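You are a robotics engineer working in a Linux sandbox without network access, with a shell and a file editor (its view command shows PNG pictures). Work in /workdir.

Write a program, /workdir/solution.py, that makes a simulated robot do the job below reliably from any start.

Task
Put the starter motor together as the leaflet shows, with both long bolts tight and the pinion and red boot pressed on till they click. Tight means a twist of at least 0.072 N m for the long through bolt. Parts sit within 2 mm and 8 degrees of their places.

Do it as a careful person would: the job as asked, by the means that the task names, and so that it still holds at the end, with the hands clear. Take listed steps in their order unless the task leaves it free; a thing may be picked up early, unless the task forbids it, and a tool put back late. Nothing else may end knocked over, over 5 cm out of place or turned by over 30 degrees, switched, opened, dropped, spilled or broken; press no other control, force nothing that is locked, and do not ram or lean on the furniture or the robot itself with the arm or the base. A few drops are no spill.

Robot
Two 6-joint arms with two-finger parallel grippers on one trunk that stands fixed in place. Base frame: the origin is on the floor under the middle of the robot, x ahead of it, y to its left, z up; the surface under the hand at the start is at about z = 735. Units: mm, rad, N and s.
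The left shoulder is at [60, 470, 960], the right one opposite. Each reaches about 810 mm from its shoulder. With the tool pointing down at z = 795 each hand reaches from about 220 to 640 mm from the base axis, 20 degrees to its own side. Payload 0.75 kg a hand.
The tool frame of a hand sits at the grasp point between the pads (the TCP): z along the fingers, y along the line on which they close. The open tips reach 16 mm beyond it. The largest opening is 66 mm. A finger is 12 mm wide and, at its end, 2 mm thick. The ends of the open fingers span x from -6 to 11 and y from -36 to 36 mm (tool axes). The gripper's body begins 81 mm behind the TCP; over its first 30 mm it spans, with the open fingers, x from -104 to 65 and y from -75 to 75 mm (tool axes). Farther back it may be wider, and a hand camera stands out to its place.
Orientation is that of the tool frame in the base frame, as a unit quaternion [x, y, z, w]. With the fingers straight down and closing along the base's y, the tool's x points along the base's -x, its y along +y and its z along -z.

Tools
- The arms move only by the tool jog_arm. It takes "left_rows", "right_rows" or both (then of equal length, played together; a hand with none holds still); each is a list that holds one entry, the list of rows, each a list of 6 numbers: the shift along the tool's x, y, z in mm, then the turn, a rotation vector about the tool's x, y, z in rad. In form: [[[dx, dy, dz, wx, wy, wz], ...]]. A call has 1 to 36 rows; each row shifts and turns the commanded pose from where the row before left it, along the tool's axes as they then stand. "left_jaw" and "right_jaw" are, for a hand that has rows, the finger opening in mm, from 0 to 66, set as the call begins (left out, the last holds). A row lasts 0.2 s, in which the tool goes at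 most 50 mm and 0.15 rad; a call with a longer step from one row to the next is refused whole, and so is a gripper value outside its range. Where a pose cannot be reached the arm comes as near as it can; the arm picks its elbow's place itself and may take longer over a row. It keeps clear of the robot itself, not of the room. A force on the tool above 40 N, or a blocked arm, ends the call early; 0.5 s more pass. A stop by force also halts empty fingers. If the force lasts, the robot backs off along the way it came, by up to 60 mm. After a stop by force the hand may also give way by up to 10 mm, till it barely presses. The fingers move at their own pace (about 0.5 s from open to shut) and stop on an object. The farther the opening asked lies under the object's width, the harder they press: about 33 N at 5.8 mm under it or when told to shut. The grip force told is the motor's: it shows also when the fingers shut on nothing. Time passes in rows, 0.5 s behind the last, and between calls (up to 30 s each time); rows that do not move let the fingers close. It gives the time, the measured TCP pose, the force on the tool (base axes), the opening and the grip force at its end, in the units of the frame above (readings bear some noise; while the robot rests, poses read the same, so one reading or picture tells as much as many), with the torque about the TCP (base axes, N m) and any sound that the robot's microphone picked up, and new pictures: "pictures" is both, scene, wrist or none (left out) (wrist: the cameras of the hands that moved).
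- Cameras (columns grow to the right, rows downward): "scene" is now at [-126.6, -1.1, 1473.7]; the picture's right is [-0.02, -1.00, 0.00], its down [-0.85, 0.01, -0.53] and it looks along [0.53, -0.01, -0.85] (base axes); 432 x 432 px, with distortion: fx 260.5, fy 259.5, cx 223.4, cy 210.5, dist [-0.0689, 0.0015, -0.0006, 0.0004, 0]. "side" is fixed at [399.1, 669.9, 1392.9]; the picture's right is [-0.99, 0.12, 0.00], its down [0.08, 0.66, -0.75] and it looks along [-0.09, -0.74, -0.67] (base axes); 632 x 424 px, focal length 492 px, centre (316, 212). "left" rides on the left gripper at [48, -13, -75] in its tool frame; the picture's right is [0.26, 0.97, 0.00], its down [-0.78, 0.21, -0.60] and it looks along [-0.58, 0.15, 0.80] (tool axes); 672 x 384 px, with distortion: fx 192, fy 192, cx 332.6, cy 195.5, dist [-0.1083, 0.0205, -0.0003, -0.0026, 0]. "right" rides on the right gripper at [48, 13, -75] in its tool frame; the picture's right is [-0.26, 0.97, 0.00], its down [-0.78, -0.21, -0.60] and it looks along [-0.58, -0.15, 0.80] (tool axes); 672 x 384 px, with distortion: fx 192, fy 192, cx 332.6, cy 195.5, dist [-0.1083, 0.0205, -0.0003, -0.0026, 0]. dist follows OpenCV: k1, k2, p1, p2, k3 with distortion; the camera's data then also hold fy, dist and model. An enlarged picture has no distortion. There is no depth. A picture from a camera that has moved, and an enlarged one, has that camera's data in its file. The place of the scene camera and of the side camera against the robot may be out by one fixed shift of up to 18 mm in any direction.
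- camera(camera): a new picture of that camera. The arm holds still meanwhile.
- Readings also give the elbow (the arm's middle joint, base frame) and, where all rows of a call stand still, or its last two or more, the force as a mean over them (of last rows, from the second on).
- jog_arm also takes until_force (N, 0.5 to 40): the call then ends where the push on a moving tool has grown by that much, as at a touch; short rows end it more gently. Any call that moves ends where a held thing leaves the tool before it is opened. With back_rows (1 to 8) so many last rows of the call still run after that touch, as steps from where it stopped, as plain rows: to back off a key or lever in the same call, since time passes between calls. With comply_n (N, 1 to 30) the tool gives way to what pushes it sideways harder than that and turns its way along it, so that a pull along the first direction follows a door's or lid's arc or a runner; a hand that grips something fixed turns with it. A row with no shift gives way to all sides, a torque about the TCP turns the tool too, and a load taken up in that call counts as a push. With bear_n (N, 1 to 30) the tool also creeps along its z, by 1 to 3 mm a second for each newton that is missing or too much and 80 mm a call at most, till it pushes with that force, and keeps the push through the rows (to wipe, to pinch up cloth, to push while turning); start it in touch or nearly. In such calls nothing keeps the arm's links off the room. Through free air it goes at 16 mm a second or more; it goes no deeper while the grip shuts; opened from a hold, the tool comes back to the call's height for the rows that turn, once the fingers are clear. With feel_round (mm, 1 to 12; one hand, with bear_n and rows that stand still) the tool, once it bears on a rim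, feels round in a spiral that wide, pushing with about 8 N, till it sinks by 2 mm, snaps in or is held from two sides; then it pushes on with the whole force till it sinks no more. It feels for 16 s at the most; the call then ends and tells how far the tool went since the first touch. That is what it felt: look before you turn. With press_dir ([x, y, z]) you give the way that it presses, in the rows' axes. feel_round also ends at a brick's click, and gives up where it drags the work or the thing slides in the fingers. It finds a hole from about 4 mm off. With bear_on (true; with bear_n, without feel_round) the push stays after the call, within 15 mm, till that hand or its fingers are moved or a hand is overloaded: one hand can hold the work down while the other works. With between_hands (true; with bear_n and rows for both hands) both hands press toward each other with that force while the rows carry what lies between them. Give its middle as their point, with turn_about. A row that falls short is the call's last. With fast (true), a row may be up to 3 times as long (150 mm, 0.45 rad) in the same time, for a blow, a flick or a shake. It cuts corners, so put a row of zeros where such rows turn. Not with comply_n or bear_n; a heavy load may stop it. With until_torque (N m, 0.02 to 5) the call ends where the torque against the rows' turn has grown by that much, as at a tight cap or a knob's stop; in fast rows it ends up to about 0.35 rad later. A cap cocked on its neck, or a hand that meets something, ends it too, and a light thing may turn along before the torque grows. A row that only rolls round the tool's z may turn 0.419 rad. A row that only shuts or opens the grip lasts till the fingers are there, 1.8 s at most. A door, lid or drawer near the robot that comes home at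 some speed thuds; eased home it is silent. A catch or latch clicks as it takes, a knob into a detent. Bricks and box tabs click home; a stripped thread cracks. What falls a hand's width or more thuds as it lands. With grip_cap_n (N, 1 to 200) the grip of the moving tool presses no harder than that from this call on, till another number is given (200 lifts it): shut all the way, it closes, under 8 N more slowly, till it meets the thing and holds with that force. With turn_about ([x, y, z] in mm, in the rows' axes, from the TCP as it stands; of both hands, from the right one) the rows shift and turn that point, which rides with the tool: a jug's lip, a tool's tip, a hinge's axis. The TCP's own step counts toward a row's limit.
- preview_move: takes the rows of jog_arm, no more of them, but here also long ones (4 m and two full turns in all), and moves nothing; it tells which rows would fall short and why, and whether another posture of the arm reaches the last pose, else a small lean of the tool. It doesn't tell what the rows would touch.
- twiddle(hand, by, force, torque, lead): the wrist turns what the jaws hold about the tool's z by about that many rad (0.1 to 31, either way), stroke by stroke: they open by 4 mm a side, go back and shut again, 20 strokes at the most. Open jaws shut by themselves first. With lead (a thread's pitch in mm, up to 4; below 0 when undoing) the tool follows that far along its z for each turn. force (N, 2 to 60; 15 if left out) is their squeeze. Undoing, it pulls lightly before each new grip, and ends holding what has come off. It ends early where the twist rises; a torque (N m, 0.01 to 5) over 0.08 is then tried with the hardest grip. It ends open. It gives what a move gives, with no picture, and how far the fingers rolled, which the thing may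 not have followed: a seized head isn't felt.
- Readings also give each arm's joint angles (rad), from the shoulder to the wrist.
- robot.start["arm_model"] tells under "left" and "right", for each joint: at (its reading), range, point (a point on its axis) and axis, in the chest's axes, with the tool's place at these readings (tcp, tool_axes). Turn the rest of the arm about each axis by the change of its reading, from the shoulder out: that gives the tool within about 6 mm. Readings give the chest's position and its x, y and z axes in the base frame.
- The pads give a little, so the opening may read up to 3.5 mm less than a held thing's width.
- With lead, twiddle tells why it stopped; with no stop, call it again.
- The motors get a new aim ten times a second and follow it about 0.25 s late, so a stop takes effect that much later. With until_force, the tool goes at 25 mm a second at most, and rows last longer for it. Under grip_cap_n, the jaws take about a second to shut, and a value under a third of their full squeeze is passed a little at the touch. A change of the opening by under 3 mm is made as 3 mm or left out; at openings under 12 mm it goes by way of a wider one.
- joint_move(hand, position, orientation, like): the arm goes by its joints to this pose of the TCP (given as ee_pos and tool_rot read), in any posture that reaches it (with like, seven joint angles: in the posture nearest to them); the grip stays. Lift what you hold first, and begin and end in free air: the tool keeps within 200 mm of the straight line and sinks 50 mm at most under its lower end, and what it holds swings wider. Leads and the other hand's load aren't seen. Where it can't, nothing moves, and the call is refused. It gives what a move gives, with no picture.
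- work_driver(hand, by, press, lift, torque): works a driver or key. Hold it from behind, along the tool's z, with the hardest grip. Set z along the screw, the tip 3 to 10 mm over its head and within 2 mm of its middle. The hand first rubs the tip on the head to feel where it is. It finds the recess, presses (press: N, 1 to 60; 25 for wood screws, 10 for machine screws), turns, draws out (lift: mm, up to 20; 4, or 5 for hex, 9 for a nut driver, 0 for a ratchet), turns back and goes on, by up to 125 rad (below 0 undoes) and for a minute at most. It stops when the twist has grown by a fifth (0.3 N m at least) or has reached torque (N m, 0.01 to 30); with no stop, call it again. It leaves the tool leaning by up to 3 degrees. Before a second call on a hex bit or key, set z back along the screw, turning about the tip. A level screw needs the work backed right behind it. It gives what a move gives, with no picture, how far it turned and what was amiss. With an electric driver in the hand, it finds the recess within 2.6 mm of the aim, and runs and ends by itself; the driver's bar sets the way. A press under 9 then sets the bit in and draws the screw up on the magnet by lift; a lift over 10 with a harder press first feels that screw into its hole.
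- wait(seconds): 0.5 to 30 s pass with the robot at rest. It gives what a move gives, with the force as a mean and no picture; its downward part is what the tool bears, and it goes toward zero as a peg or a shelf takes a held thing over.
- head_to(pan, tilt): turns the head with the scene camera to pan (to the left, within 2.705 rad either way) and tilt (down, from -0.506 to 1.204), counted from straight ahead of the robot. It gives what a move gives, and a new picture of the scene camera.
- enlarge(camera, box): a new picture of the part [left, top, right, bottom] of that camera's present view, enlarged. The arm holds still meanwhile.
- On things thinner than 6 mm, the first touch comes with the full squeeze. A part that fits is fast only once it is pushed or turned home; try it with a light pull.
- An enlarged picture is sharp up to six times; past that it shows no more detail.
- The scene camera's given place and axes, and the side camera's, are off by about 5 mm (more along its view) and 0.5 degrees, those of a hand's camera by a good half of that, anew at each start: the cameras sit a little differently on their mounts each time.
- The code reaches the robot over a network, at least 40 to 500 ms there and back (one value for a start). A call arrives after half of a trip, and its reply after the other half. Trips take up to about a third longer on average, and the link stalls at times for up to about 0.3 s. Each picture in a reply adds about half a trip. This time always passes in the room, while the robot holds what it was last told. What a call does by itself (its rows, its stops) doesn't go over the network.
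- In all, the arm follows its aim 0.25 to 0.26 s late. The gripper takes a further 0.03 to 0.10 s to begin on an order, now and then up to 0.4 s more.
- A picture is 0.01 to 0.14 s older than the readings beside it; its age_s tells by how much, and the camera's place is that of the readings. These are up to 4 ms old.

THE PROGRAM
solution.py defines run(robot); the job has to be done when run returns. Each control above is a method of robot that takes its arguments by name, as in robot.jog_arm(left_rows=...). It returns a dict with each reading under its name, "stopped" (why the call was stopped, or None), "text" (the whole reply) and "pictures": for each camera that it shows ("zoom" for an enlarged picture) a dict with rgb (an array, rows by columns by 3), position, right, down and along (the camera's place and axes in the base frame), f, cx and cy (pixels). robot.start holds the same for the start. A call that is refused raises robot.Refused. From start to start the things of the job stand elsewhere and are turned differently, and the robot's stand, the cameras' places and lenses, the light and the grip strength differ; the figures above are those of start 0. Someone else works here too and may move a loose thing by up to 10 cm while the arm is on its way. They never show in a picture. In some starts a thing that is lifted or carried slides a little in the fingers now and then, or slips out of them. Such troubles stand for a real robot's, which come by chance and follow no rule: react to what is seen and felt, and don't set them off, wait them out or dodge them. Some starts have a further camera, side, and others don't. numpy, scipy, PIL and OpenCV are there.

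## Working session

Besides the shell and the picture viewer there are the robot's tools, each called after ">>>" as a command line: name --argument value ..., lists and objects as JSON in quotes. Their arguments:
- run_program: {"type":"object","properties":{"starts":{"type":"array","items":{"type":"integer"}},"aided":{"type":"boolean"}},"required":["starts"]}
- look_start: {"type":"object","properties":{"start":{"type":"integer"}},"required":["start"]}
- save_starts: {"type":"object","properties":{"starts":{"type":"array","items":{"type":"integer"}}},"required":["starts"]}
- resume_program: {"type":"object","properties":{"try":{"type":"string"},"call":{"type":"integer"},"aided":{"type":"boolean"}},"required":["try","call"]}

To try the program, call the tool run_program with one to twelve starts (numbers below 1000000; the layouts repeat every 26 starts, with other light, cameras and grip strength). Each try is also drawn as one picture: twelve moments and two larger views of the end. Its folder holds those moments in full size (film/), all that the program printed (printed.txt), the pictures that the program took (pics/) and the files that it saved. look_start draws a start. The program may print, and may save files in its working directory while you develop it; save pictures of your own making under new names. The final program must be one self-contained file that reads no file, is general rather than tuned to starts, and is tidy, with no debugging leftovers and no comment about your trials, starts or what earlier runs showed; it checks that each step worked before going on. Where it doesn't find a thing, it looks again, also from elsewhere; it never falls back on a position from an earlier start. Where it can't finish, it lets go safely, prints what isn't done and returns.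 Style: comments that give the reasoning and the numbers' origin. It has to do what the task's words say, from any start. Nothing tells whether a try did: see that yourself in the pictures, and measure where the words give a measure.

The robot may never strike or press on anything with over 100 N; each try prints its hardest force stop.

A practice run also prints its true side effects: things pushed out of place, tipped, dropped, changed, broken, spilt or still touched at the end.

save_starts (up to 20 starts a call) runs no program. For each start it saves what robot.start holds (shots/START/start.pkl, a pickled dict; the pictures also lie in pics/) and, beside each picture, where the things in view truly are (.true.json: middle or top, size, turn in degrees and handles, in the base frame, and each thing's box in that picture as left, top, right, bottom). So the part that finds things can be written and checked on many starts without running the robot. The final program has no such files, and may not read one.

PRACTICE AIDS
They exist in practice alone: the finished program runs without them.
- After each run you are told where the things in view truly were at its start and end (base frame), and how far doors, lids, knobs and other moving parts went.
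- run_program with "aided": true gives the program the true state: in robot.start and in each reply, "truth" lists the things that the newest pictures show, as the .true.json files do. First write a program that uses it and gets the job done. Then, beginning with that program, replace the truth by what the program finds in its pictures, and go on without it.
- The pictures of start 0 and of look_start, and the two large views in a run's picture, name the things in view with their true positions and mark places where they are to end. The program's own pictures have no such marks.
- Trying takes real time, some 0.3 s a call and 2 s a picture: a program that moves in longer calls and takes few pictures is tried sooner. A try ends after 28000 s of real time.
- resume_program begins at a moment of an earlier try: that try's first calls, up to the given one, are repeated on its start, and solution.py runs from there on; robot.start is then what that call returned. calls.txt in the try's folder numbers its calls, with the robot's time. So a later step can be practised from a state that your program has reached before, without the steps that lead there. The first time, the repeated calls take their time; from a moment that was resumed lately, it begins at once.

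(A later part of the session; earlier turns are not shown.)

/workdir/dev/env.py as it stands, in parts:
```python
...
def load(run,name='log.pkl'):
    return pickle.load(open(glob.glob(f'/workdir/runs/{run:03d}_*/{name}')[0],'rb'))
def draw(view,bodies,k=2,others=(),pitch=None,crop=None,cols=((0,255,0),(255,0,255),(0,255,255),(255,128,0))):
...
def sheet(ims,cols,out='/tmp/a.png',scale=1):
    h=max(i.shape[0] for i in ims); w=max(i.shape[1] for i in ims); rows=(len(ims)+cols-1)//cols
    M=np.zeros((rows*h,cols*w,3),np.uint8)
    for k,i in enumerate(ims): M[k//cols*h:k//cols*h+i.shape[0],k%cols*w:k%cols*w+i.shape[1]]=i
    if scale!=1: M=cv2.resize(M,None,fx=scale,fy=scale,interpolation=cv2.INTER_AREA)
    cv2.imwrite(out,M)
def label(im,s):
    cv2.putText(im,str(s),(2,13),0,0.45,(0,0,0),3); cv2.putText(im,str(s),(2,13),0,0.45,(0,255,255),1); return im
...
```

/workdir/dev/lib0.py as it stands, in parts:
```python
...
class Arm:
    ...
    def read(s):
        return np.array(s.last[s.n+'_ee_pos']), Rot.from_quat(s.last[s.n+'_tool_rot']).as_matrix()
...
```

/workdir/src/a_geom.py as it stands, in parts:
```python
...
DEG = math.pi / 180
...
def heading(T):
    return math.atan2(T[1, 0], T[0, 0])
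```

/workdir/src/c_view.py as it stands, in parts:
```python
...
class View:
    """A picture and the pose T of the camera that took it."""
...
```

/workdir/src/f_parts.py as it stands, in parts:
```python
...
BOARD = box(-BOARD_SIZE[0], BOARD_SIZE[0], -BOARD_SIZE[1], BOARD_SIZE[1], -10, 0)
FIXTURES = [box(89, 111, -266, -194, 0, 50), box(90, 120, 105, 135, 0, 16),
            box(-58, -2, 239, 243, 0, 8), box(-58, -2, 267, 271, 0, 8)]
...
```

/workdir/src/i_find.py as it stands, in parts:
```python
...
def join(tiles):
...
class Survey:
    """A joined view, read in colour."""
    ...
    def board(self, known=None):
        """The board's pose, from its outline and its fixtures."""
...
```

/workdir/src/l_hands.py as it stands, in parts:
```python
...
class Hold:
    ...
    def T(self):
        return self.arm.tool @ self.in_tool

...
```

>>> run_program --starts '[246,247,248,249,250,251,252,253,254,255,256,257]'

```text
start 246: the program ran to its end; ended at 2029 s after 1006 calls; force stops 0; side effects: none; picture: runs/075_start246/film.png
truly, at the start (base frame, mm): starter end bracket middle [412.0, 20.0, 756.0], turned -90.0 degrees; ball bearing middle [355.0, 120.0, 756.0], turned -90.0 degrees; brown brush holder middle [355.0, 195.0, 758.0], turned -90.0 degrees; carbon brush middle [495.0, 17.0, 751.0], turned 27.0 degrees; carbon brush middle [545.0, 283.0, 741.0], turned 29.0 degrees; starter armature middle [494.0, 198.0, 795.0], turned -127.0 degrees; red seal ring middle [355.0, 275.0, 754.0], turned -90.0 degrees; black magnet housing middle [457.0, 293.0, 773.0], turned 104.0 degrees; brass shim middle [355.0, -75.0, 754.0], turned -90.0 degrees; starter nose cover middle [365.0, -150.0, 756.0], turned -90.0 degrees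; long through bolt middle [485.0, -185.0, 782.0], turned -90.0 degrees; long through bolt middle [485.0, -235.0, 782.0], turned -90.0 degrees; steel pinion middle [425.0, -155.0, 751.0], turned -118.0 degrees; red terminal boot middle [564.0, -117.0, 742.0], turned 29.0 degrees; green cross screwdriver middle [280.0, -130.0, 760.0], turned -90.0 degrees; starter parts board middle [385.0, 20.0, 765.0], turned -90.0 degrees
truly, at the end (base frame, mm): starter end bracket middle [387.0, -3.0, 756.0], turned -132.0 degrees; ball bearing middle [386.0, -1.0, 756.0], turned -117.0 degrees; brown brush holder middle [386.0, -1.0, 763.0], turned -133.0 degrees; carbon brush middle [376.0, -12.0, 766.0], turned 47.0 degrees; carbon brush middle [396.0, 10.0, 766.0], turned -132.0 degrees; starter armature middle [385.0, -1.0, 798.0], turned 161.0 degrees; red seal ring middle [385.0, -1.0, 757.0], turned -163.0 degrees; black magnet housing middle [385.0, -1.0, 787.0], turned 31.0 degrees; brass shim middle [386.0, -2.0, 813.0], turned -162.0 degrees; starter nose cover middle [385.0, -1.0, 822.0], turned -132.0 degrees; long through bolt middle [409.0, 24.0, 788.0], turned 168.0 degrees; long through bolt middle [363.0, -26.0, 788.0], turned -161.0 degrees; steel pinion middle [385.0, -1.0, 842.0], turned -117.0 degrees; red terminal boot middle [356.0, 26.0, 765.0], turned -37.0 degrees; yellow patch lead middle [514.0, -465.0, 737.0]; red patch lead middle [514.0, -595.0, 737.0]
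The starter motor is put together.

start 247: the program ran to its end; ended at 1784 s after 952 calls; force stops 0; side effects: none; picture: runs/075_start247/film.png
truly, at the start (base frame, mm): starter end bracket middle [467.0, -124.0, 756.0], turned -89.0 degrees; ball bearing middle [408.0, -25.0, 756.0], turned -89.0 degrees; brown brush holder middle [406.0, 50.0, 758.0], turned -89.0 degrees; carbon brush middle [395.0, -128.0, 751.0], turned 43.0 degrees; carbon brush middle [580.0, 86.0, 751.0], turned 64.0 degrees; starter armature middle [542.0, -3.0, 799.0], turned -89.0 degrees; red seal ring middle [405.0, 130.0, 754.0], turned -89.0 degrees; black magnet housing middle [479.0, 88.0, 773.0], turned 5.0 degrees; brass shim middle [411.0, -220.0, 754.0], turned -89.0 degrees; starter nose cover middle [439.0, -313.0, 756.0], turned 11.0 degrees; long through bolt middle [543.0, -328.0, 782.0], turned -89.0 degrees; long through bolt middle [544.0, -378.0, 782.0], turned -89.0 degrees; steel pinion middle [504.0, -194.0, 751.0], turned -21.0 degrees; red terminal boot middle [569.0, -283.0, 752.0], turned -138.0 degrees; starter parts board middle [440.0, -125.0, 765.0], turned -89.0 degrees; green cross screwdriver middle [337.0, -276.0, 760.0], turned -89.0 degrees
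truly, at the end (base frame, mm): starter end bracket middle [465.0, -134.0, 756.0], turned -96.0 degrees; ball bearing middle [463.0, -134.0, 756.0], turned -104.0 degrees; brown brush holder middle [463.0, -134.0, 763.0], turned -96.0 degrees; carbon brush middle [462.0, -148.0, 766.0], turned 84.0 degrees; carbon brush middle [465.0, -119.0, 766.0], turned 84.0 degrees; starter armature middle [463.0, -133.0, 798.0], turned -148.0 degrees; red seal ring middle [463.0, -134.0, 757.0], turned -35.0 degrees; black magnet housing middle [463.0, -134.0, 787.0], turned -88.0 degrees; brass shim middle [463.0, -134.0, 813.0], turned -71.0 degrees; starter nose cover middle [462.0, -133.0, 822.0], turned 84.0 degrees; long through bolt middle [460.0, -167.0, 788.0], turned -141.0 degrees; long through bolt middle [467.0, -100.0, 788.0], turned -176.0 degrees; steel pinion middle [463.0, -133.0, 842.0], turned -78.0 degrees; red terminal boot middle [423.0, -130.0, 765.0], turned -60.0 degrees; green cross screwdriver middle [337.0, -277.0, 760.0], turned -89.0 degrees; yellow patch lead middle [564.0, -615.0, 737.0]
The starter motor is put together.

start 248: the program ran to its end; ended at 1946 s after 1007 calls; force stops 0; side effects: none; picture: runs/075_start248/film.png
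truly, at the start (base frame, mm): starter end bracket middle [417.0, -40.0, 756.0], turned -89.0 degrees; ball bearing middle [357.0, 59.0, 756.0], turned -89.0 degrees; brown brush holder middle [356.0, 134.0, 758.0], turned -89.0 degrees; carbon brush middle [454.0, -102.0, 751.0], turned -176.0 degrees; carbon brush middle [418.0, 293.0, 741.0], turned 131.0 degrees; starter armature middle [534.0, 221.0, 785.0], turned -29.0 degrees; red seal ring middle [354.0, 214.0, 754.0], turned -89.0 degrees; black magnet housing middle [437.0, 130.0, 773.0], turned 83.0 degrees; brass shim middle [362.0, -136.0, 754.0], turned -89.0 degrees; starter nose cover middle [374.0, -211.0, 756.0], turned -89.0 degrees; long through bolt middle [495.0, -243.0, 782.0], turned -89.0 degrees; long through bolt middle [496.0, -293.0, 782.0], turned -89.0 degrees; steel pinion middle [418.0, 50.0, 751.0], turned -65.0 degrees; red terminal boot middle [510.0, -38.0, 752.0], turned -76.0 degrees; green cross screwdriver middle [288.0, -193.0, 760.0], turned -89.0 degrees; starter parts board middle [390.0, -41.0, 765.0], turned -89.0 degrees
truly, at the end (base frame, mm): starter end bracket middle [377.0, -61.0, 756.0], turned -97.0 degrees; ball bearing middle [375.0, -60.0, 756.0], turned -146.0 degrees; brown brush holder middle [375.0, -61.0, 763.0], turned -96.0 degrees; carbon brush middle [373.0, -76.0, 766.0], turned -97.0 degrees; carbon brush middle [377.0, -46.0, 766.0], turned 83.0 degrees; starter armature middle [375.0, -60.0, 798.0], turned -43.0 degrees; red seal ring middle [375.0, -60.0, 757.0], turned -143.0 degrees; black magnet housing middle [376.0, -60.0, 787.0], turned 19.0 degrees; brass shim middle [375.0, -60.0, 813.0], turned -57.0 degrees; starter nose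 cover middle [376.0, -60.0, 822.0], turned -97.0 degrees; long through bolt middle [379.0, -27.0, 788.0], turned -137.0 degrees; long through bolt middle [371.0, -94.0, 788.0], turned 155.0 degrees; steel pinion middle [375.0, -60.0, 842.0], turned -55.0 degrees; red terminal boot middle [336.0, -56.0, 765.0], turned 140.0 degrees; yellow patch lead middle [514.0, -515.0, 737.0]; red patch lead middle [514.0, -645.0, 737.0]
The starter motor is put together.

start 249: the program ran to its end; ended at 1762 s after 992 calls; force stops 0; side effects: none; picture: runs/075_start249/film.png
truly, at the start (base frame, mm): starter end bracket middle [362.0, 70.0, 756.0], turned -90.0 degrees; ball bearing middle [305.0, 170.0, 756.0], turned -90.0 degrees; brown brush holder middle [305.0, 245.0, 758.0], turned -90.0 degrees; carbon brush middle [398.0, 135.0, 751.0], turned 144.0 degrees; carbon brush middle [401.0, 217.0, 751.0], turned -34.0 degrees; starter armature middle [466.0, 237.0, 795.0], turned 84.0 degrees; red seal ring middle [305.0, 325.0, 754.0], turned -90.0 degrees; black magnet housing middle [439.0, 331.0, 773.0], turned -105.0 degrees; brass shim middle [305.0, -25.0, 754.0], turned -90.0 degrees; starter nose cover middle [351.0, -119.0, 756.0], turned -24.0 degrees; long through bolt middle [435.0, -135.0, 782.0], turned -90.0 degrees; long through bolt middle [435.0, -185.0, 782.0], turned -90.0 degrees; steel pinion middle [497.0, -105.0, 741.0], turned 110.0 degrees; red terminal boot middle [475.0, 56.0, 752.0], turned -168.0 degrees; green cross screwdriver middle [230.0, -80.0, 760.0], turned -90.0 degrees; starter parts board middle [335.0, 70.0, 765.0], turned -90.0 degrees
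truly, at the end (base frame, mm): starter end bracket middle [353.0, 74.0, 756.0], turned -101.0 degrees; ball bearing middle [351.0, 74.0, 756.0], turned -102.0 degrees; brown brush holder middle [352.0, 74.0, 763.0], turned -101.0 degrees; carbon brush middle [349.0, 60.0, 766.0], turned 79.0 degrees; carbon brush middle [355.0, 88.0, 766.0], turned -101.0 degrees; starter armature middle [351.0, 74.0, 798.0], turned 47.0 degrees; red seal ring middle [351.0, 74.0, 757.0], turned -131.0 degrees; black magnet housing middle [351.0, 74.0, 787.0], turned -163.0 degrees; brass shim middle [351.0, 74.0, 813.0], turned -71.0 degrees; starter nose cover middle [351.0, 74.0, 822.0], turned -101.0 degrees; long through bolt middle [358.0, 107.0, 788.0], turned -136.0 degrees; long through bolt middle [345.0, 41.0, 788.0], turned -160.0 degrees; steel pinion middle [351.0, 74.0, 842.0], turned 168.0 degrees; red terminal boot middle [312.0, 81.0, 765.0], turned -74.0 degrees; red patch lead middle [464.0, -545.0, 737.0]; yellow patch lead middle [464.0, -415.0, 737.0]
Setback: the right arm stopped: stopped in row 6 (right hand): the held thing left the tool; the commanded pose is now the measured one.
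The starter motor is put together.

start 250: the program ran to its end; ended at 1678 s after 906 calls; force stops 0; side effects: none; picture: runs/075_start250/film.png
truly, at the start (base frame, mm): starter end bracket middle [345.0, 33.0, 756.0], turned -89.0 degrees; ball bearing middle [286.0, 131.0, 756.0], turned -89.0 degrees; brown brush holder middle [284.0, 206.0, 758.0], turned -89.0 degrees; carbon brush middle [516.0, 66.0, 741.0], turned 115.0 degrees; carbon brush middle [440.0, 315.0, 751.0], turned 21.0 degrees; starter armature middle [506.0, 157.0, 785.0], turned -170.0 degrees; red seal ring middle [282.0, 286.0, 754.0], turned -89.0 degrees; black magnet housing middle [426.0, 247.0, 773.0], turned 145.0 degrees; brass shim middle [290.0, -64.0, 754.0], turned -89.0 degrees; starter nose cover middle [302.0, -138.0, 756.0], turned -89.0 degrees; long through bolt middle [423.0, -171.0, 782.0], turned -89.0 degrees; long through bolt middle [424.0, -221.0, 782.0], turned -89.0 degrees; steel pinion middle [444.0, -92.0, 751.0], turned -87.0 degrees; red terminal boot middle [505.0, -101.0, 742.0], turned 102.0 degrees; green cross screwdriver middle [217.0, -120.0, 760.0], turned -89.0 degrees; starter parts board middle [318.0, 32.0, 765.0], turned -89.0 degrees
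truly, at the end (base frame, mm): starter end bracket middle [330.0, 50.0, 756.0], turned -106.0 degrees; ball bearing middle [329.0, 50.0, 756.0], turned -85.0 degrees; brown brush holder middle [329.0, 51.0, 763.0], turned -106.0 degrees; carbon brush middle [325.0, 36.0, 766.0], turned 74.0 degrees; carbon brush middle [333.0, 65.0, 766.0], turned -106.0 degrees; starter armature middle [329.0, 51.0, 798.0], turned 154.0 degrees; red seal ring middle [329.0, 50.0, 757.0], turned -53.0 degrees; black magnet housing middle [329.0, 51.0, 787.0], turned 99.0 degrees; brass shim middle [329.0, 50.0, 813.0], turned -78.0 degrees; starter nose cover middle [329.0, 51.0, 822.0], turned -106.0 degrees; long through bolt middle [338.0, 83.0, 788.0], turned 170.0 degrees; long through bolt middle [319.0, 18.0, 788.0], turned 160.0 degrees; steel pinion middle [329.0, 51.0, 842.0], turned -82.0 degrees; red terminal boot middle [290.0, 61.0, 765.0], turned 91.0 degrees; yellow patch lead middle [464.0, -465.0, 737.0]; red patch lead middle [464.0, -595.0, 737.0]
The starter motor is put together.

start 251: the program ran to its end; ended at 1852 s after 1045 calls; force stops 0; side effects: none; picture: runs/075_start251/film.png
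truly, at the start (base frame, mm): starter end bracket middle [412.0, -30.0, 756.0], turned -90.0 degrees; ball bearing middle [355.0, 70.0, 756.0], turned -90.0 degrees; brown brush holder middle [355.0, 145.0, 758.0], turned -90.0 degrees; carbon brush middle [439.0, -91.0, 751.0], turned 120.0 degrees; carbon brush middle [465.0, 175.0, 751.0], turned 176.0 degrees; starter armature middle [464.0, 136.0, 795.0], turned 0.0 degrees; red seal ring middle [355.0, 225.0, 754.0], turned -90.0 degrees; black magnet housing middle [372.0, 316.0, 763.0], turned -146.0 degrees; brass shim middle [355.0, -125.0, 754.0], turned -90.0 degrees; starter nose cover middle [365.0, -200.0, 756.0], turned -90.0 degrees; long through bolt middle [485.0, -235.0, 782.0], turned -90.0 degrees; long through bolt middle [485.0, -285.0, 782.0], turned -90.0 degrees; steel pinion middle [539.0, -139.0, 747.0], turned 124.0 degrees; red terminal boot middle [455.0, -157.0, 752.0], turned 126.0 degrees; green cross screwdriver middle [280.0, -180.0, 760.0], turned -90.0 degrees; starter parts board middle [385.0, -30.0, 765.0], turned -90.0 degrees
truly, at the end (base frame, mm): starter end bracket middle [357.0, -3.0, 756.0], turned -116.0 degrees; ball bearing middle [355.0, -2.0, 756.0], turned -138.0 degrees; brown brush holder middle [355.0, -3.0, 763.0], turned -116.0 degrees; carbon brush middle [349.0, -16.0, 766.0], turned 63.0 degrees; carbon brush middle [362.0, 10.0, 766.0], turned -116.0 degrees; starter armature middle [355.0, -3.0, 798.0], turned -44.0 degrees; red seal ring middle [355.0, -3.0, 757.0], turned -158.0 degrees; black magnet housing middle [356.0, -3.0, 787.0], turned 94.0 degrees; brass shim middle [355.0, -2.0, 813.0], turned -161.0 degrees; starter nose cover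 middle [356.0, -3.0, 822.0], turned -116.0 degrees; long through bolt middle [370.0, 28.0, 788.0], turned -149.0 degrees; long through bolt middle [341.0, -33.0, 788.0], turned 146.0 degrees; steel pinion middle [355.0, -3.0, 842.0], turned -114.0 degrees; red terminal boot middle [319.0, 15.0, 765.0], turned -67.0 degrees; yellow patch lead middle [514.0, -515.0, 737.0]; red patch lead middle [514.0, -645.0, 737.0]
Setback: the brush is not where it was.
The starter motor is put together.

start 252: the program ran to its end; ended at 1716 s after 1004 calls; force stops 0; side effects: none; picture: runs/075_start252/film.png
truly, at the start (base frame, mm): starter end bracket middle [412.0, 70.0, 756.0], turned -90.0 degrees; ball bearing middle [355.0, 170.0, 756.0], turned -90.0 degrees; brown brush holder middle [355.0, 245.0, 758.0], turned -90.0 degrees; carbon brush middle [386.0, 176.0, 751.0], turned 59.0 degrees; carbon brush middle [445.0, 192.0, 751.0], turned 42.0 degrees; starter armature middle [470.0, 361.0, 795.0], turned -51.0 degrees; red seal ring middle [355.0, 325.0, 754.0], turned -90.0 degrees; black magnet housing middle [515.0, 253.0, 773.0], turned 112.0 degrees; brass shim middle [355.0, -25.0, 754.0], turned -90.0 degrees; starter nose cover middle [516.0, -35.0, 756.0], turned -147.0 degrees; long through bolt middle [485.0, -135.0, 782.0], turned -90.0 degrees; long through bolt middle [485.0, -185.0, 782.0], turned -90.0 degrees; steel pinion middle [324.0, 100.0, 751.0], turned -87.0 degrees; red terminal boot middle [561.0, 34.0, 742.0], turned -98.0 degrees; green cross screwdriver middle [280.0, -80.0, 760.0], turned -90.0 degrees; starter parts board middle [385.0, 70.0, 765.0], turned -90.0 degrees
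truly, at the end (base frame, mm): starter end bracket middle [413.0, 69.0, 756.0], turned -90.0 degrees; ball bearing middle [411.0, 69.0, 756.0], turned -70.0 degrees; brown brush holder middle [411.0, 69.0, 763.0], turned -89.0 degrees; carbon brush middle [411.0, 54.0, 766.0], turned 90.0 degrees; carbon brush middle [411.0, 84.0, 766.0], turned 91.0 degrees; starter armature middle [411.0, 69.0, 798.0], turned -75.0 degrees; red seal ring middle [411.0, 69.0, 757.0], turned -121.0 degrees; black magnet housing middle [411.0, 70.0, 787.0], turned 85.0 degrees; brass shim middle [411.0, 68.0, 813.0], turned -63.0 degrees; starter nose cover middle [411.0, 69.0, 822.0], turned -90.0 degrees; long through bolt middle [578.0, -156.0, 738.0], turned -138.0 degrees; long through bolt middle [485.0, -185.0, 782.0], turned -90.0 degrees; steel pinion middle [324.0, 100.0, 751.0], turned -87.0 degrees; red terminal boot middle [561.0, 34.0, 742.0], turned -98.0 degrees; red patch lead middle [514.0, -545.0, 737.0]; yellow patch lead middle [514.0, -415.0, 737.0]
Setback: the motor is not where it was.
Setback: the motor is not where it was.
Setback: the through bolt is not where it was.
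Setback: the fingers shut to 0.0 mm on the through bolt.
Setback: the through bolt is not to be found.
Setback: the through bolt is not to be found.
Setback: the through bolt is not to be found.
Stopped, since the through bolt is not to be found. Not done: fitting the through bolt, fitting the through bolt, tightening the bolts, fitting the pinion, fitting the boot.

start 253: the program ran to its end; ended at 2110 s after 1006 calls; force stops 0; side effects: none; picture: runs/075_start253/film.png
truly, at the start (base frame, mm): starter end bracket middle [357.0, -22.0, 756.0], turned -90.0 degrees; ball bearing middle [300.0, 79.0, 756.0], turned -90.0 degrees; brown brush holder middle [301.0, 154.0, 758.0], turned -90.0 degrees; carbon brush middle [495.0, 25.0, 741.0], turned 148.0 degrees; carbon brush middle [401.0, 153.0, 751.0], turned 38.0 degrees; starter armature middle [447.0, 146.0, 795.0], turned 91.0 degrees; red seal ring middle [302.0, 234.0, 754.0], turned -90.0 degrees; black magnet housing middle [382.0, 244.0, 773.0], turned 30.0 degrees; brass shim middle [299.0, -116.0, 754.0], turned -90.0 degrees; starter nose cover middle [325.0, -206.0, 756.0], turned -179.0 degrees; long through bolt middle [428.0, -227.0, 782.0], turned -90.0 degrees; long through bolt middle [428.0, -277.0, 782.0], turned -90.0 degrees; steel pinion middle [385.0, -89.0, 751.0], turned -176.0 degrees; red terminal boot middle [353.0, 53.0, 752.0], turned 176.0 degrees; green cross screwdriver middle [223.0, -170.0, 760.0], turned -90.0 degrees; starter parts board middle [330.0, -21.0, 765.0], turned -90.0 degrees
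truly, at the end (base frame, mm): starter end bracket middle [353.0, -41.0, 756.0], turned -99.0 degrees; ball bearing middle [351.0, -41.0, 756.0], turned -101.0 degrees; brown brush holder middle [352.0, -41.0, 763.0], turned -99.0 degrees; carbon brush middle [349.0, -55.0, 766.0], turned 81.0 degrees; carbon brush middle [354.0, -26.0, 766.0], turned -99.0 degrees; starter armature middle [351.0, -40.0, 798.0], turned 74.0 degrees; red seal ring middle [352.0, -40.0, 757.0], turned -128.0 degrees; black magnet housing middle [351.0, -40.0, 787.0], turned 48.0 degrees; brass shim middle [351.0, -41.0, 813.0], turned -115.0 degrees; starter nose cover middle [351.0, -40.0, 822.0], turned -98.0 degrees; long through bolt middle [357.0, -7.0, 788.0], turned 63.0 degrees; long through bolt middle [346.0, -74.0, 788.0], turned 170.0 degrees; steel pinion middle [351.0, -40.0, 842.0], turned 132.0 degrees; red terminal boot middle [312.0, -34.0, 765.0], turned -155.0 degrees; yellow patch lead middle [464.0, -515.0, 737.0]; orange work shirt middle [539.0, 495.0, 781.0], its own corners (two of the hem, then the upper outer ends) [[499.0, 535.0, 737.0], [433.0, 460.0, 737.0], [555.0, 435.0, 736.0], [463.0, 601.0, 736.0]], the middle of its top edge [540.0, 497.0, 737.0], 12% lying open
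The starter motor is put together.

start 254: the program ran to its end; ended at 22 s after 31 calls; force stops 0; side effects: none; picture: runs/075_start254/film.png
truly, at the start (base frame, mm): starter end bracket middle [362.0, -80.0, 756.0], turned -90.0 degrees; ball bearing middle [305.0, 20.0, 756.0], turned -90.0 degrees; brown brush holder middle [305.0, 95.0, 758.0], turned -90.0 degrees; carbon brush middle [534.0, -167.0, 741.0], turned -47.0 degrees; carbon brush middle [395.0, 105.0, 751.0], turned -54.0 degrees; starter armature middle [545.0, 48.0, 753.0], turned -49.0 degrees; red seal ring middle [305.0, 175.0, 754.0], turned -90.0 degrees; black magnet housing middle [476.0, 154.0, 773.0], turned 0.0 degrees; brass shim middle [305.0, -175.0, 754.0], turned -90.0 degrees; starter nose cover middle [355.0, -249.0, 756.0], turned -122.0 degrees; long through bolt middle [435.0, -285.0, 782.0], turned -90.0 degrees; long through bolt middle [435.0, -335.0, 782.0], turned -90.0 degrees; steel pinion middle [510.0, -49.0, 741.0], turned 116.0 degrees; red terminal boot middle [396.0, -142.0, 752.0], turned 172.0 degrees; starter parts board middle [335.0, -80.0, 765.0], turned -90.0 degrees; yellow plug middle [559.0, -529.0, 741.0], turned -90.0 degrees
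truly, at the end (base frame, mm): starter end bracket middle [362.0, -80.0, 756.0], turned -90.0 degrees; ball bearing middle [305.0, 20.0, 756.0], turned -90.0 degrees; brown brush holder middle [305.0, 95.0, 758.0], turned -90.0 degrees; carbon brush middle [534.0, -167.0, 741.0], turned -47.0 degrees; carbon brush middle [395.0, 105.0, 751.0], turned -54.0 degrees; starter armature middle [545.0, 48.0, 753.0], turned -49.0 degrees; red seal ring middle [305.0, 175.0, 754.0], turned -90.0 degrees; black magnet housing middle [476.0, 154.0, 773.0], turned 0.0 degrees; brass shim middle [305.0, -175.0, 754.0], turned -90.0 degrees; starter nose cover middle [355.0, -249.0, 756.0], turned -122.0 degrees; long through bolt middle [435.0, -285.0, 782.0], turned -90.0 degrees; long through bolt middle [435.0, -335.0, 782.0], turned -90.0 degrees; steel pinion middle [510.0, -49.0, 741.0], turned 116.0 degrees; red terminal boot middle [396.0, -142.0, 752.0], turned 172.0 degrees; yellow patch lead middle [464.0, -565.0, 737.0]; orange work shirt middle [539.0, 445.0, 781.0], its own corners (two of the hem, then the upper outer ends) [[499.0, 485.0, 737.0], [433.0, 410.0, 737.0], [555.0, 385.0, 736.0], [463.0, 551.0, 736.0]], the middle of its top edge [540.0, 447.0, 737.0], 12% lying open
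Stopped, since the parts board with the end bracket is not in sight. Not done: finding the parts, setting the end bracket, fitting the bearing, fitting the brush holder, fitting the brush, fitting the brush, fitting the armature, fitting the seal ring, fitting the housing, fitting the shim, fitting the nose cover, fitting the through bolt, fitting the through bolt, tightening the bolts, fitting the pinion, fitting the boot.

start 255: the program ran to its end; ended at 1753 s after 1003 calls; force stops 0; side effects: none; picture: runs/075_start255/film.png
truly, at the start (base frame, mm): starter end bracket middle [412.0, -130.0, 756.0], turned -90.0 degrees; ball bearing middle [355.0, -30.0, 756.0], turned -90.0 degrees; brown brush holder middle [355.0, 45.0, 758.0], turned -90.0 degrees; carbon brush middle [479.0, -217.0, 751.0], turned -134.0 degrees; carbon brush middle [400.0, 39.0, 751.0], turned 96.0 degrees; starter armature middle [433.0, 152.0, 795.0], turned -121.0 degrees; red seal ring middle [355.0, 125.0, 754.0], turned -90.0 degrees; black magnet housing middle [524.0, 45.0, 773.0], turned -157.0 degrees; brass shim middle [355.0, -225.0, 754.0], turned -90.0 degrees; starter nose cover middle [368.0, -284.0, 756.0], turned 2.0 degrees; long through bolt middle [485.0, -335.0, 782.0], turned -90.0 degrees; long through bolt middle [485.0, -385.0, 782.0], turned -90.0 degrees; steel pinion middle [546.0, -300.0, 741.0], turned -24.0 degrees; red terminal boot middle [484.0, -177.0, 752.0], turned -119.0 degrees; green cross screwdriver middle [280.0, -280.0, 760.0], turned -90.0 degrees; starter parts board middle [385.0, -130.0, 765.0], turned -90.0 degrees
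truly, at the end (base frame, mm): starter end bracket middle [417.0, -126.0, 756.0], turned -107.0 degrees; ball bearing middle [415.0, -125.0, 756.0], turned -139.0 degrees; brown brush holder middle [415.0, -125.0, 763.0], turned -107.0 degrees; carbon brush middle [410.0, -139.0, 766.0], turned -107.0 degrees; carbon brush middle [419.0, -111.0, 766.0], turned 73.0 degrees; starter armature middle [415.0, -125.0, 798.0], turned 129.0 degrees; red seal ring middle [415.0, -125.0, 757.0], turned -162.0 degrees; black magnet housing middle [415.0, -125.0, 787.0], turned 128.0 degrees; brass shim middle [415.0, -125.0, 813.0], turned -68.0 degrees; starter nose cover middle [415.0, -125.0, 822.0], turned 73.0 degrees; long through bolt middle [424.0, -93.0, 788.0], turned -173.0 degrees; long through bolt middle [405.0, -158.0, 788.0], turned 159.0 degrees; steel pinion middle [415.0, -125.0, 842.0], turned 0.0 degrees; red terminal boot middle [376.0, -114.0, 765.0], turned -177.0 degrees; yellow patch lead middle [514.0, -615.0, 737.0]; green cross screwdriver middle [280.0, -280.0, 760.0], turned -90.0 degrees
The starter motor is put together.

start 256: the program ran to its end; ended at 1710 s after 954 calls; force stops 0; side effects: none; picture: runs/075_start256/film.png
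truly, at the start (base frame, mm): starter end bracket middle [362.0, 20.0, 756.0], turned -90.0 degrees; ball bearing middle [305.0, 120.0, 756.0], turned -90.0 degrees; brown brush holder middle [305.0, 195.0, 758.0], turned -90.0 degrees; carbon brush middle [496.0, 53.0, 741.0], turned 138.0 degrees; carbon brush middle [255.0, 244.0, 751.0], turned -153.0 degrees; starter armature middle [331.0, 345.0, 785.0], turned -107.0 degrees; red seal ring middle [305.0, 275.0, 754.0], turned -90.0 degrees; black magnet housing middle [388.0, 179.0, 773.0], turned -115.0 degrees; brass shim middle [305.0, -75.0, 754.0], turned -90.0 degrees; starter nose cover middle [331.0, -136.0, 756.0], turned -166.0 degrees; long through bolt middle [435.0, -185.0, 782.0], turned -90.0 degrees; long through bolt middle [435.0, -235.0, 782.0], turned -90.0 degrees; steel pinion middle [467.0, 3.0, 751.0], turned -106.0 degrees; red terminal boot middle [463.0, -147.0, 752.0], turned -91.0 degrees; green cross screwdriver middle [230.0, -130.0, 760.0], turned -90.0 degrees; starter parts board middle [335.0, 20.0, 765.0], turned -90.0 degrees
truly, at the end (base frame, mm): starter end bracket middle [373.0, 3.0, 756.0], turned -133.0 degrees; ball bearing middle [371.0, 5.0, 756.0], turned -116.0 degrees; brown brush holder middle [371.0, 5.0, 763.0], turned -135.0 degrees; carbon brush middle [361.0, -6.0, 766.0], turned 45.0 degrees; carbon brush middle [381.0, 15.0, 766.0], turned -135.0 degrees; starter armature middle [371.0, 5.0, 798.0], turned 138.0 degrees; red seal ring middle [371.0, 5.0, 757.0], turned -161.0 degrees; black magnet housing middle [371.0, 5.0, 787.0], turned -177.0 degrees; brass shim middle [371.0, 5.0, 813.0], turned -165.0 degrees; starter nose cover middle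 [371.0, 5.0, 822.0], turned -134.0 degrees; long through bolt middle [395.0, 30.0, 788.0], turned 112.0 degrees; long through bolt middle [348.0, -20.0, 788.0], turned 173.0 degrees; steel pinion middle [371.0, 5.0, 842.0], turned -102.0 degrees; red terminal boot middle [342.0, 32.0, 765.0], turned 42.0 degrees; yellow patch lead middle [464.0, -465.0, 737.0]; red patch lead middle [464.0, -595.0, 737.0]
Setback: the left hand has met something.
The starter motor is put together.

start 257: the program ran to its end; ended at 1974 s after 944 calls; force stops 0; side effects: none; picture: runs/075_start257/film.png
truly, at the start (base frame, mm): starter end bracket middle [362.0, -80.0, 756.0], turned -90.0 degrees; ball bearing middle [305.0, 20.0, 756.0], turned -90.0 degrees; brown brush holder middle [305.0, 95.0, 758.0], turned -90.0 degrees; carbon brush middle [465.0, -131.0, 751.0], turned -83.0 degrees; carbon brush middle [423.0, 177.0, 751.0], turned 108.0 degrees; starter armature middle [396.0, 110.0, 795.0], turned -147.0 degrees; red seal ring middle [305.0, 175.0, 754.0], turned -90.0 degrees; black magnet housing middle [478.0, 115.0, 773.0], turned 19.0 degrees; brass shim middle [305.0, -175.0, 754.0], turned -90.0 degrees; starter nose cover middle [315.0, -250.0, 756.0], turned -90.0 degrees; long through bolt middle [435.0, -285.0, 782.0], turned -90.0 degrees; long through bolt middle [435.0, -335.0, 782.0], turned -90.0 degrees; steel pinion middle [503.0, -75.0, 741.0], turned -97.0 degrees; red terminal boot middle [459.0, -13.0, 752.0], turned 161.0 degrees; starter parts board middle [335.0, -80.0, 765.0], turned -90.0 degrees; starter leaflet middle [643.0, -148.0, 868.0], turned -86.0 degrees
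truly, at the end (base frame, mm): starter end bracket middle [368.0, -96.0, 756.0], turned -118.0 degrees; ball bearing middle [366.0, -96.0, 756.0], turned -137.0 degrees; brown brush holder middle [366.0, -95.0, 763.0], turned -120.0 degrees; carbon brush middle [359.0, -108.0, 766.0], turned -120.0 degrees; carbon brush middle [374.0, -83.0, 766.0], turned 60.0 degrees; starter armature middle [366.0, -95.0, 798.0], turned 139.0 degrees; red seal ring middle [366.0, -95.0, 757.0], turned -163.0 degrees; black magnet housing middle [366.0, -95.0, 787.0], turned -63.0 degrees; brass shim middle [366.0, -95.0, 813.0], turned -150.0 degrees; starter nose cover middle [366.0, -95.0, 822.0], turned -119.0 degrees; long through bolt middle [383.0, -65.0, 788.0], turned 151.0 degrees; long through bolt middle [350.0, -125.0, 788.0], turned -162.0 degrees; steel pinion middle [366.0, -95.0, 842.0], turned -101.0 degrees; red terminal boot middle [331.0, -76.0, 765.0], turned -11.0 degrees; yellow patch lead middle [464.0, -565.0, 737.0]; orange work shirt middle [539.0, 445.0, 781.0], its own corners (two of the hem, then the upper outer ends) [[499.0, 485.0, 737.0], [433.0, 410.0, 737.0], [555.0, 385.0, 736.0], [463.0, 551.0, 736.0]], the middle of its top edge [540.0, 447.0, 737.0], 12% lying open
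The starter motor is put together.
```

```bash
cd /workdir; ls runs/075_start254/pics | tr '\n' ' '; cat runs/075_start254/calls.txt | head -40; ls runs/075_start252/pics | grep png | tr '\n' ' ' | sed 's/_zoom.png//g' | cut -c1-2500; head -c 600 runs/075_start252/pics/*_zoom.json | head -c 900
```

```text
000_left.json 000_left.png 000_right.json 000_right.png 000_scene.json 000_scene.png 000_side.json 000_side.png 006_scene.json 006_scene.png 007_zoom.json 007_zoom.png 008_zoom.json 008_zoom.png 009_zoom.json 009_zoom.png 010_zoom.json 010_zoom.png 011_zoom.json 011_zoom.png 012_zoom.json 012_zoom.png 013_zoom.json 013_zoom.png 014_zoom.json 014_zoom.png 015_scene.json 015_scene.png 016_zoom.json 016_zoom.png 017_zoom.json 017_zoom.png 018_zoom.json 018_zoom.png 019_zoom.json 019_zoom.png 020_zoom.json 020_zoom.png 021_zoom.json 021_zoom.png 022_zoom.json 022_zoom.png 023_zoom.json 023_zoom.png 024_scene.json 024_scene.png 025_zoom.json 025_zoom.png 026_zoom.json 026_zoom.png 027_zoom.json 027_zoom.png 028_zoom.json 028_zoom.png 029_zoom.json 029_zoom.png 030_zoom.json 030_zoom.png 031_zoom.json 031_zoom.png 032_zoom.json 032_zoom.png 1 0.9 s joint_move
2 5.6 s jog_arm
3 6.5 s joint_move
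4 9.8 s jog_arm
5 11.0 s head_to
6 11.3 s enlarge
7 11.6 s enlarge
8 11.9 s enlarge
9 12.2 s enlarge
10 12.4 s enlarge
11 12.7 s enlarge
12 13.0 s enlarge
13 13.3 s enlarge
14 15.4 s head_to
15 15.7 s enlarge
16 16.0 s enlarge
17 16.3 s enlarge
18 16.6 s enlarge
19 16.8 s enlarge
20 17.1 s enlarge
21 17.4 s enlarge
22 17.7 s enlarge
23 19.9 s head_to
24 20.1 s enlarge
25 20.4 s enlarge
26 20.7 s enlarge
27 21.0 s enlarge
28 21.2 s enlarge
29 21.6 s enlarge
30 21.9 s enlarge
31 22.1 s enlarge
000_left.png 000_right.png 000_scene.png 000_side.png 006_scene.png 007 008 009 010 011 012 013 014 018 019 021 022 024 027 030 032 035 037 040 043 047 048 050 051 053 056 059 061 064 066 069 071 074 076 085 088 089 092 093 1001_right.png 1002 1003 1004 1005 1008_left.png 1009 1010 1011 1012 1015_right.png 1016 1017 1018 1019 1022_left.png 1023 1024 1025 1026 1028_left.png 1029 1030 1031 1032 1034 1036 1039_right.png 1040 1041 1042 1043 1045 1048 1050 1052 1054 1056 1058 105 1060 106 108 111 117 120 121 124 125 139 140 142 144 151 153 154 158 159 170 171 173 176 177 178 179 180 181 182 183 186 188 194 196 197 201 202 213 214 216 218 226 228 229 232 233 243 244 257 258 272 273 275 277 284 286 287 290 291 293 294 307 308 311 313 321 323 324 328 329 340 341 345 348 358 360 361 364 365 380 381 384 386 394 397 398 401 402 420 421 423 425 432 435 436 437 441 444 445 446 451 461 463 464 465 466 467 468 469 470 473 475 478 480 482 484 487_left.png 488 489 490 491 495_right.png 496 497 498 499 500 501 504 506 508_left.png 509 510 511 512 514_left.png 515 516 517 518 519 520 523_right.png 524 525 526 527 531_left.png 532 533 534 535 537 539 542_right.png 543 544 545 546 549_left.png 550 551 552 553 555_left.png 556 557 558 559 563 565 567 571 573 575 576 577 578 579 580 581 582 585 587 590_left.png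 591 592 593 594 597_right.png 598 599 600 601 602 603 606_left.png 607 608 609 610 612_left.png 613 614 615 616 617 618 622_right.png 623 624 625 626 629_left.png 630 631 632 633 636_right.png 637 638 639 640 643_left.png 644 645 646 647 649_left.png 650 651 652 653 657 659 661 670 672 674 675 676 677 678 679 680 681 684 686 688_left.png 689 690 691 692 695_right.png 696 697 698 699 700 701 703 705 708_left.png 709 710 711 712 714_left.png 715 716 717 718 719 720 723_right.png 724 725 726 727 731_left.png 732 733 734 735 738_right.png 739 740 741 742 745_left.png 746 747 748 749 751_left.png 752 753 754 755 758 760 762_right.png 763 764 765 766 768 771 773 775 777 779 781 783 785 787 792 793 795 796 798 799 800 801 802 803 804 805 808 810 813 815 817_left.png 818 819 820 821 824_right.png 825 826 827 828 829 830 833 835 838 840 843_left.png 844 845 846 847 850_left.png 851 852 853 854 855 856 859_right.png 860 861 862 863 866_left.png 867 868 869 870 872 874 877 879 881_right.png 882 883 884 885 888_left.png 889 890 891 892 894_left.png 895 896 897 898 902_right.png 903 904 905 906 908 910 912 914 916 918 920 922 925 927 929 931 934 936 942 943 945 946 948 949 950 951 952
==> runs/075_start252/pics/007_zoom.json <==
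{"position": [-118.3, -0.1, 1483.0], "right": [-0.0012, -1.0, 0.0], "down": [-0.7847, 0.001, -0.6199], "along": [0.6199, -0.0008, -0.7847], "f": 1280.3, "cx": 723.5, "cy": 230.3, "age_s": 0.11}
==> runs/075_start252/pics/008_zoom.json <==
{"position": [-118.3, -0.1, 1483.0], "right": [-0.0012, -1.0, 0.0], "down": [-0.7847, 0.001, -0.6199], "along": [0.6199, -0.0008, -0.7847], "f": 1276.7, "cx": 723.3, "cy": 123.5, "age_s": 0.124}
==> runs/075_start252/pics/009_zoom.json <==
{"position": [-118.3, -0.1, 1483.0], "right": [-0.0013, -1.0, 0.0], "down": [-0.7847, 0.001, -0.6199], "along": [0.6199, -0.0008, -0.7847], "f": 1316.9, "cx": 385.9, "cy": 230.7, "age_s": 0.117}
==> runs/075_start252/pics/010_zoom.json <==
{"position": [-118.3, -0.1, 1483.0], "right": [-0.0013, -1.0, 0.0], "down": [-0.7847, 0.001, -0.6199], "along": [0.6199, -0.0008, -0.784
```

View /workdir/runs/075_start254/film.png

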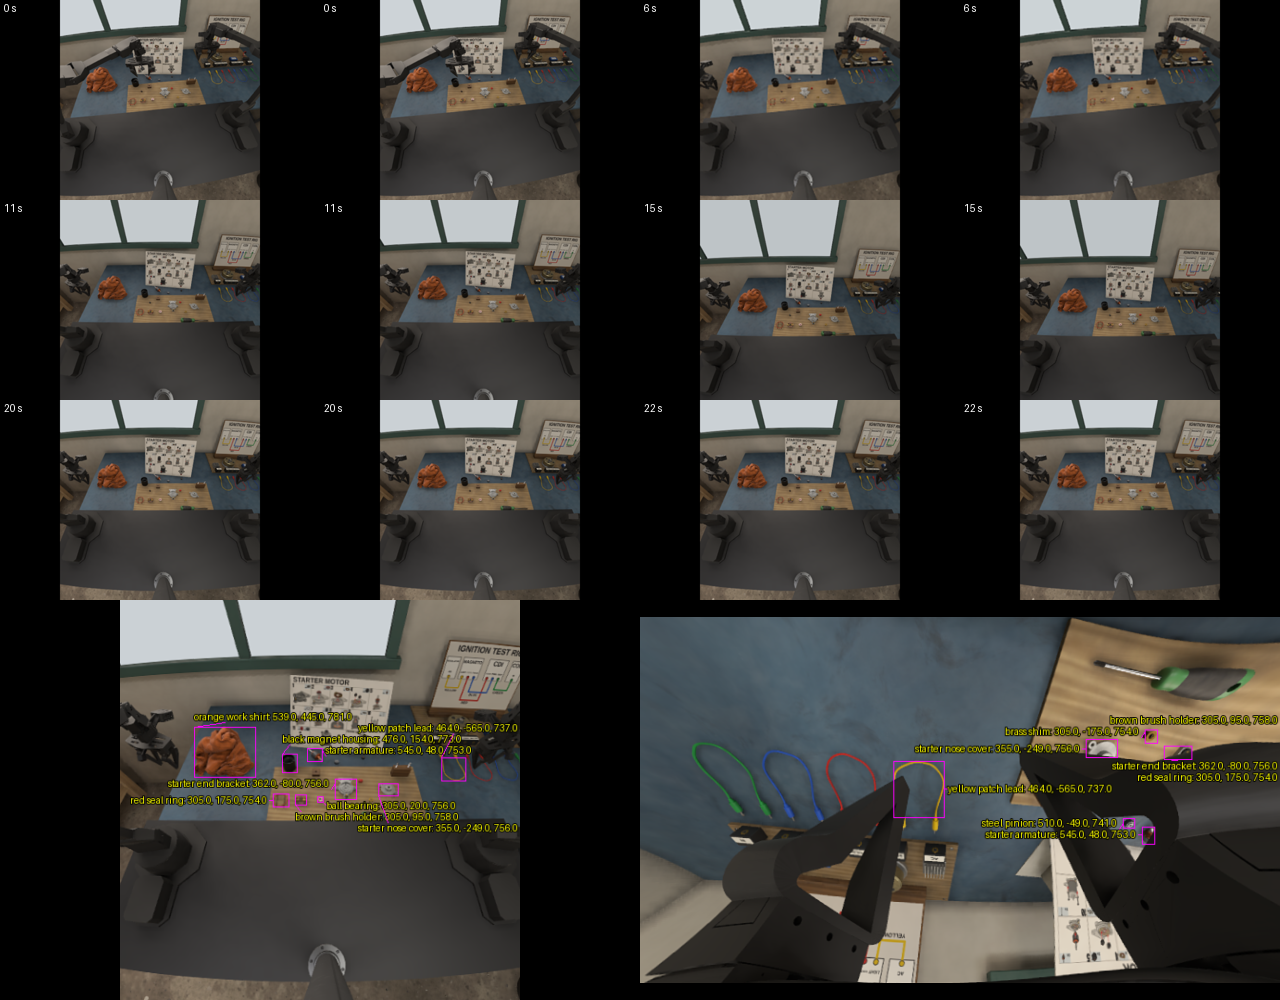

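View /workdir/runs/075_start252/film.png

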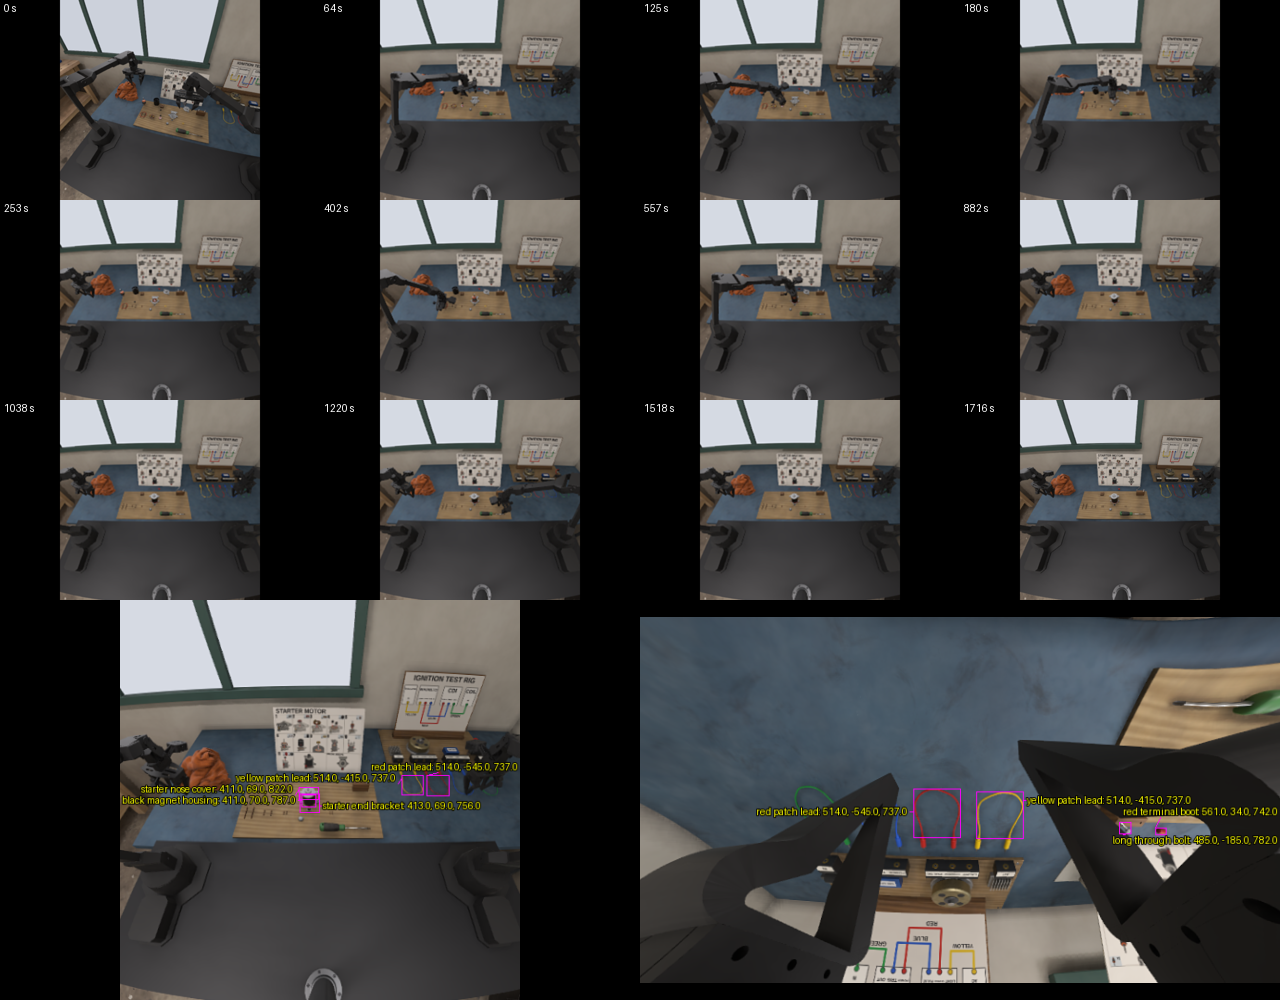

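```bash
cd /workdir && cat > dev/k9.py <<'EOF'
exec(open('/workdir/dev/rd.py').read().split("if __name__")[0])
import json
def pic(run,name):
    p=json.load(open('/workdir/runs/%s/pics/%s.json'%(run,name))); p['rgb']=cv2.imread('/workdir/runs/%s/pics/%s.png'%(run,name))[...,::-1].copy(); return p
if __name__=='__main__':
    ims=[]
    for s,a in ((6,7),(15,16),(24,25)):
        scene=View(pic('075_start254','%03d_scene'%s)); v=join([View(pic('075_start254','%03d_zoom'%k),scene.T) for k in range(a,a+8)])
        S=Survey(v); b=S.board(); print(b.share,b.T[:3,3],heading(b.T)/DEG,S.wood.sum())
        if s==6:
            ims+=[draw(v,[([BOARD]+FIXTURES,b.T)],.55),cv2.resize(np.dstack([S.wood,S.paper,S.strange]).astype(np.uint8)*255,None,fx=.55,fy=.55)]
    for k in (435,436,437,441,444,445,446,451,461,473,475,478): ims.append(label(cv2.imread('/workdir/runs/075_start252/pics/%03d_zoom.png'%k),k))
    sheet(ims[:2],2,'/tmp/b.png'); sheet(ims[2:],3,scale=.75)
EOF
rm -f /tmp/a.png /tmp/b.png; python3 dev/k9.py; sed -n '405,440p' runs/075_start252/calls.txt | tr '\n' ';'
```

```text
0.22525319336941685 [567.44 -76.05 742.2 ] -0.08402583659704706 102784
0.21566821896310426 [569.03 -76.4  741.1 ] -0.7655017251036257 101945
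0.2071660442319148 [580.29 -76.12 738.68] -1.7784200167908861 109161
405 687.5 s jog_arm;406 695.4 s jog_arm;407 698.5 s jog_arm;408 698.6 s enlarge;409 707.1 s jog_arm;410 707.9 s jog_arm;411 708.7 s joint_move;412 710.1 s jog_arm;413 711.4 s jog_arm;414 713.4 s jog_arm;415 715.2 s jog_arm;416 716.7 s jog_arm;417 723.2 s jog_arm;418 723.2 s enlarge;419 728.4 s jog_arm;420 728.5 s enlarge;421 728.5 s enlarge;422 728.6 s enlarge;423 728.7 s enlarge;424 728.8 s enlarge;425 728.9 s enlarge;426 728.9 s enlarge;427 729.0 s enlarge;428 741.9 s jog_arm;429 741.9 s enlarge;430 745.1 s jog_arm;431 745.1 s enlarge;432 749.7 s jog_arm;433 754.3 s jog_arm;434 754.3 s enlarge;435 757.5 s jog_arm;436 757.5 s enlarge;437 760.5 s jog_arm;438 760.5 s enlarge;439 763.4 s jog_arm;440 763.5 s enlarge;
```

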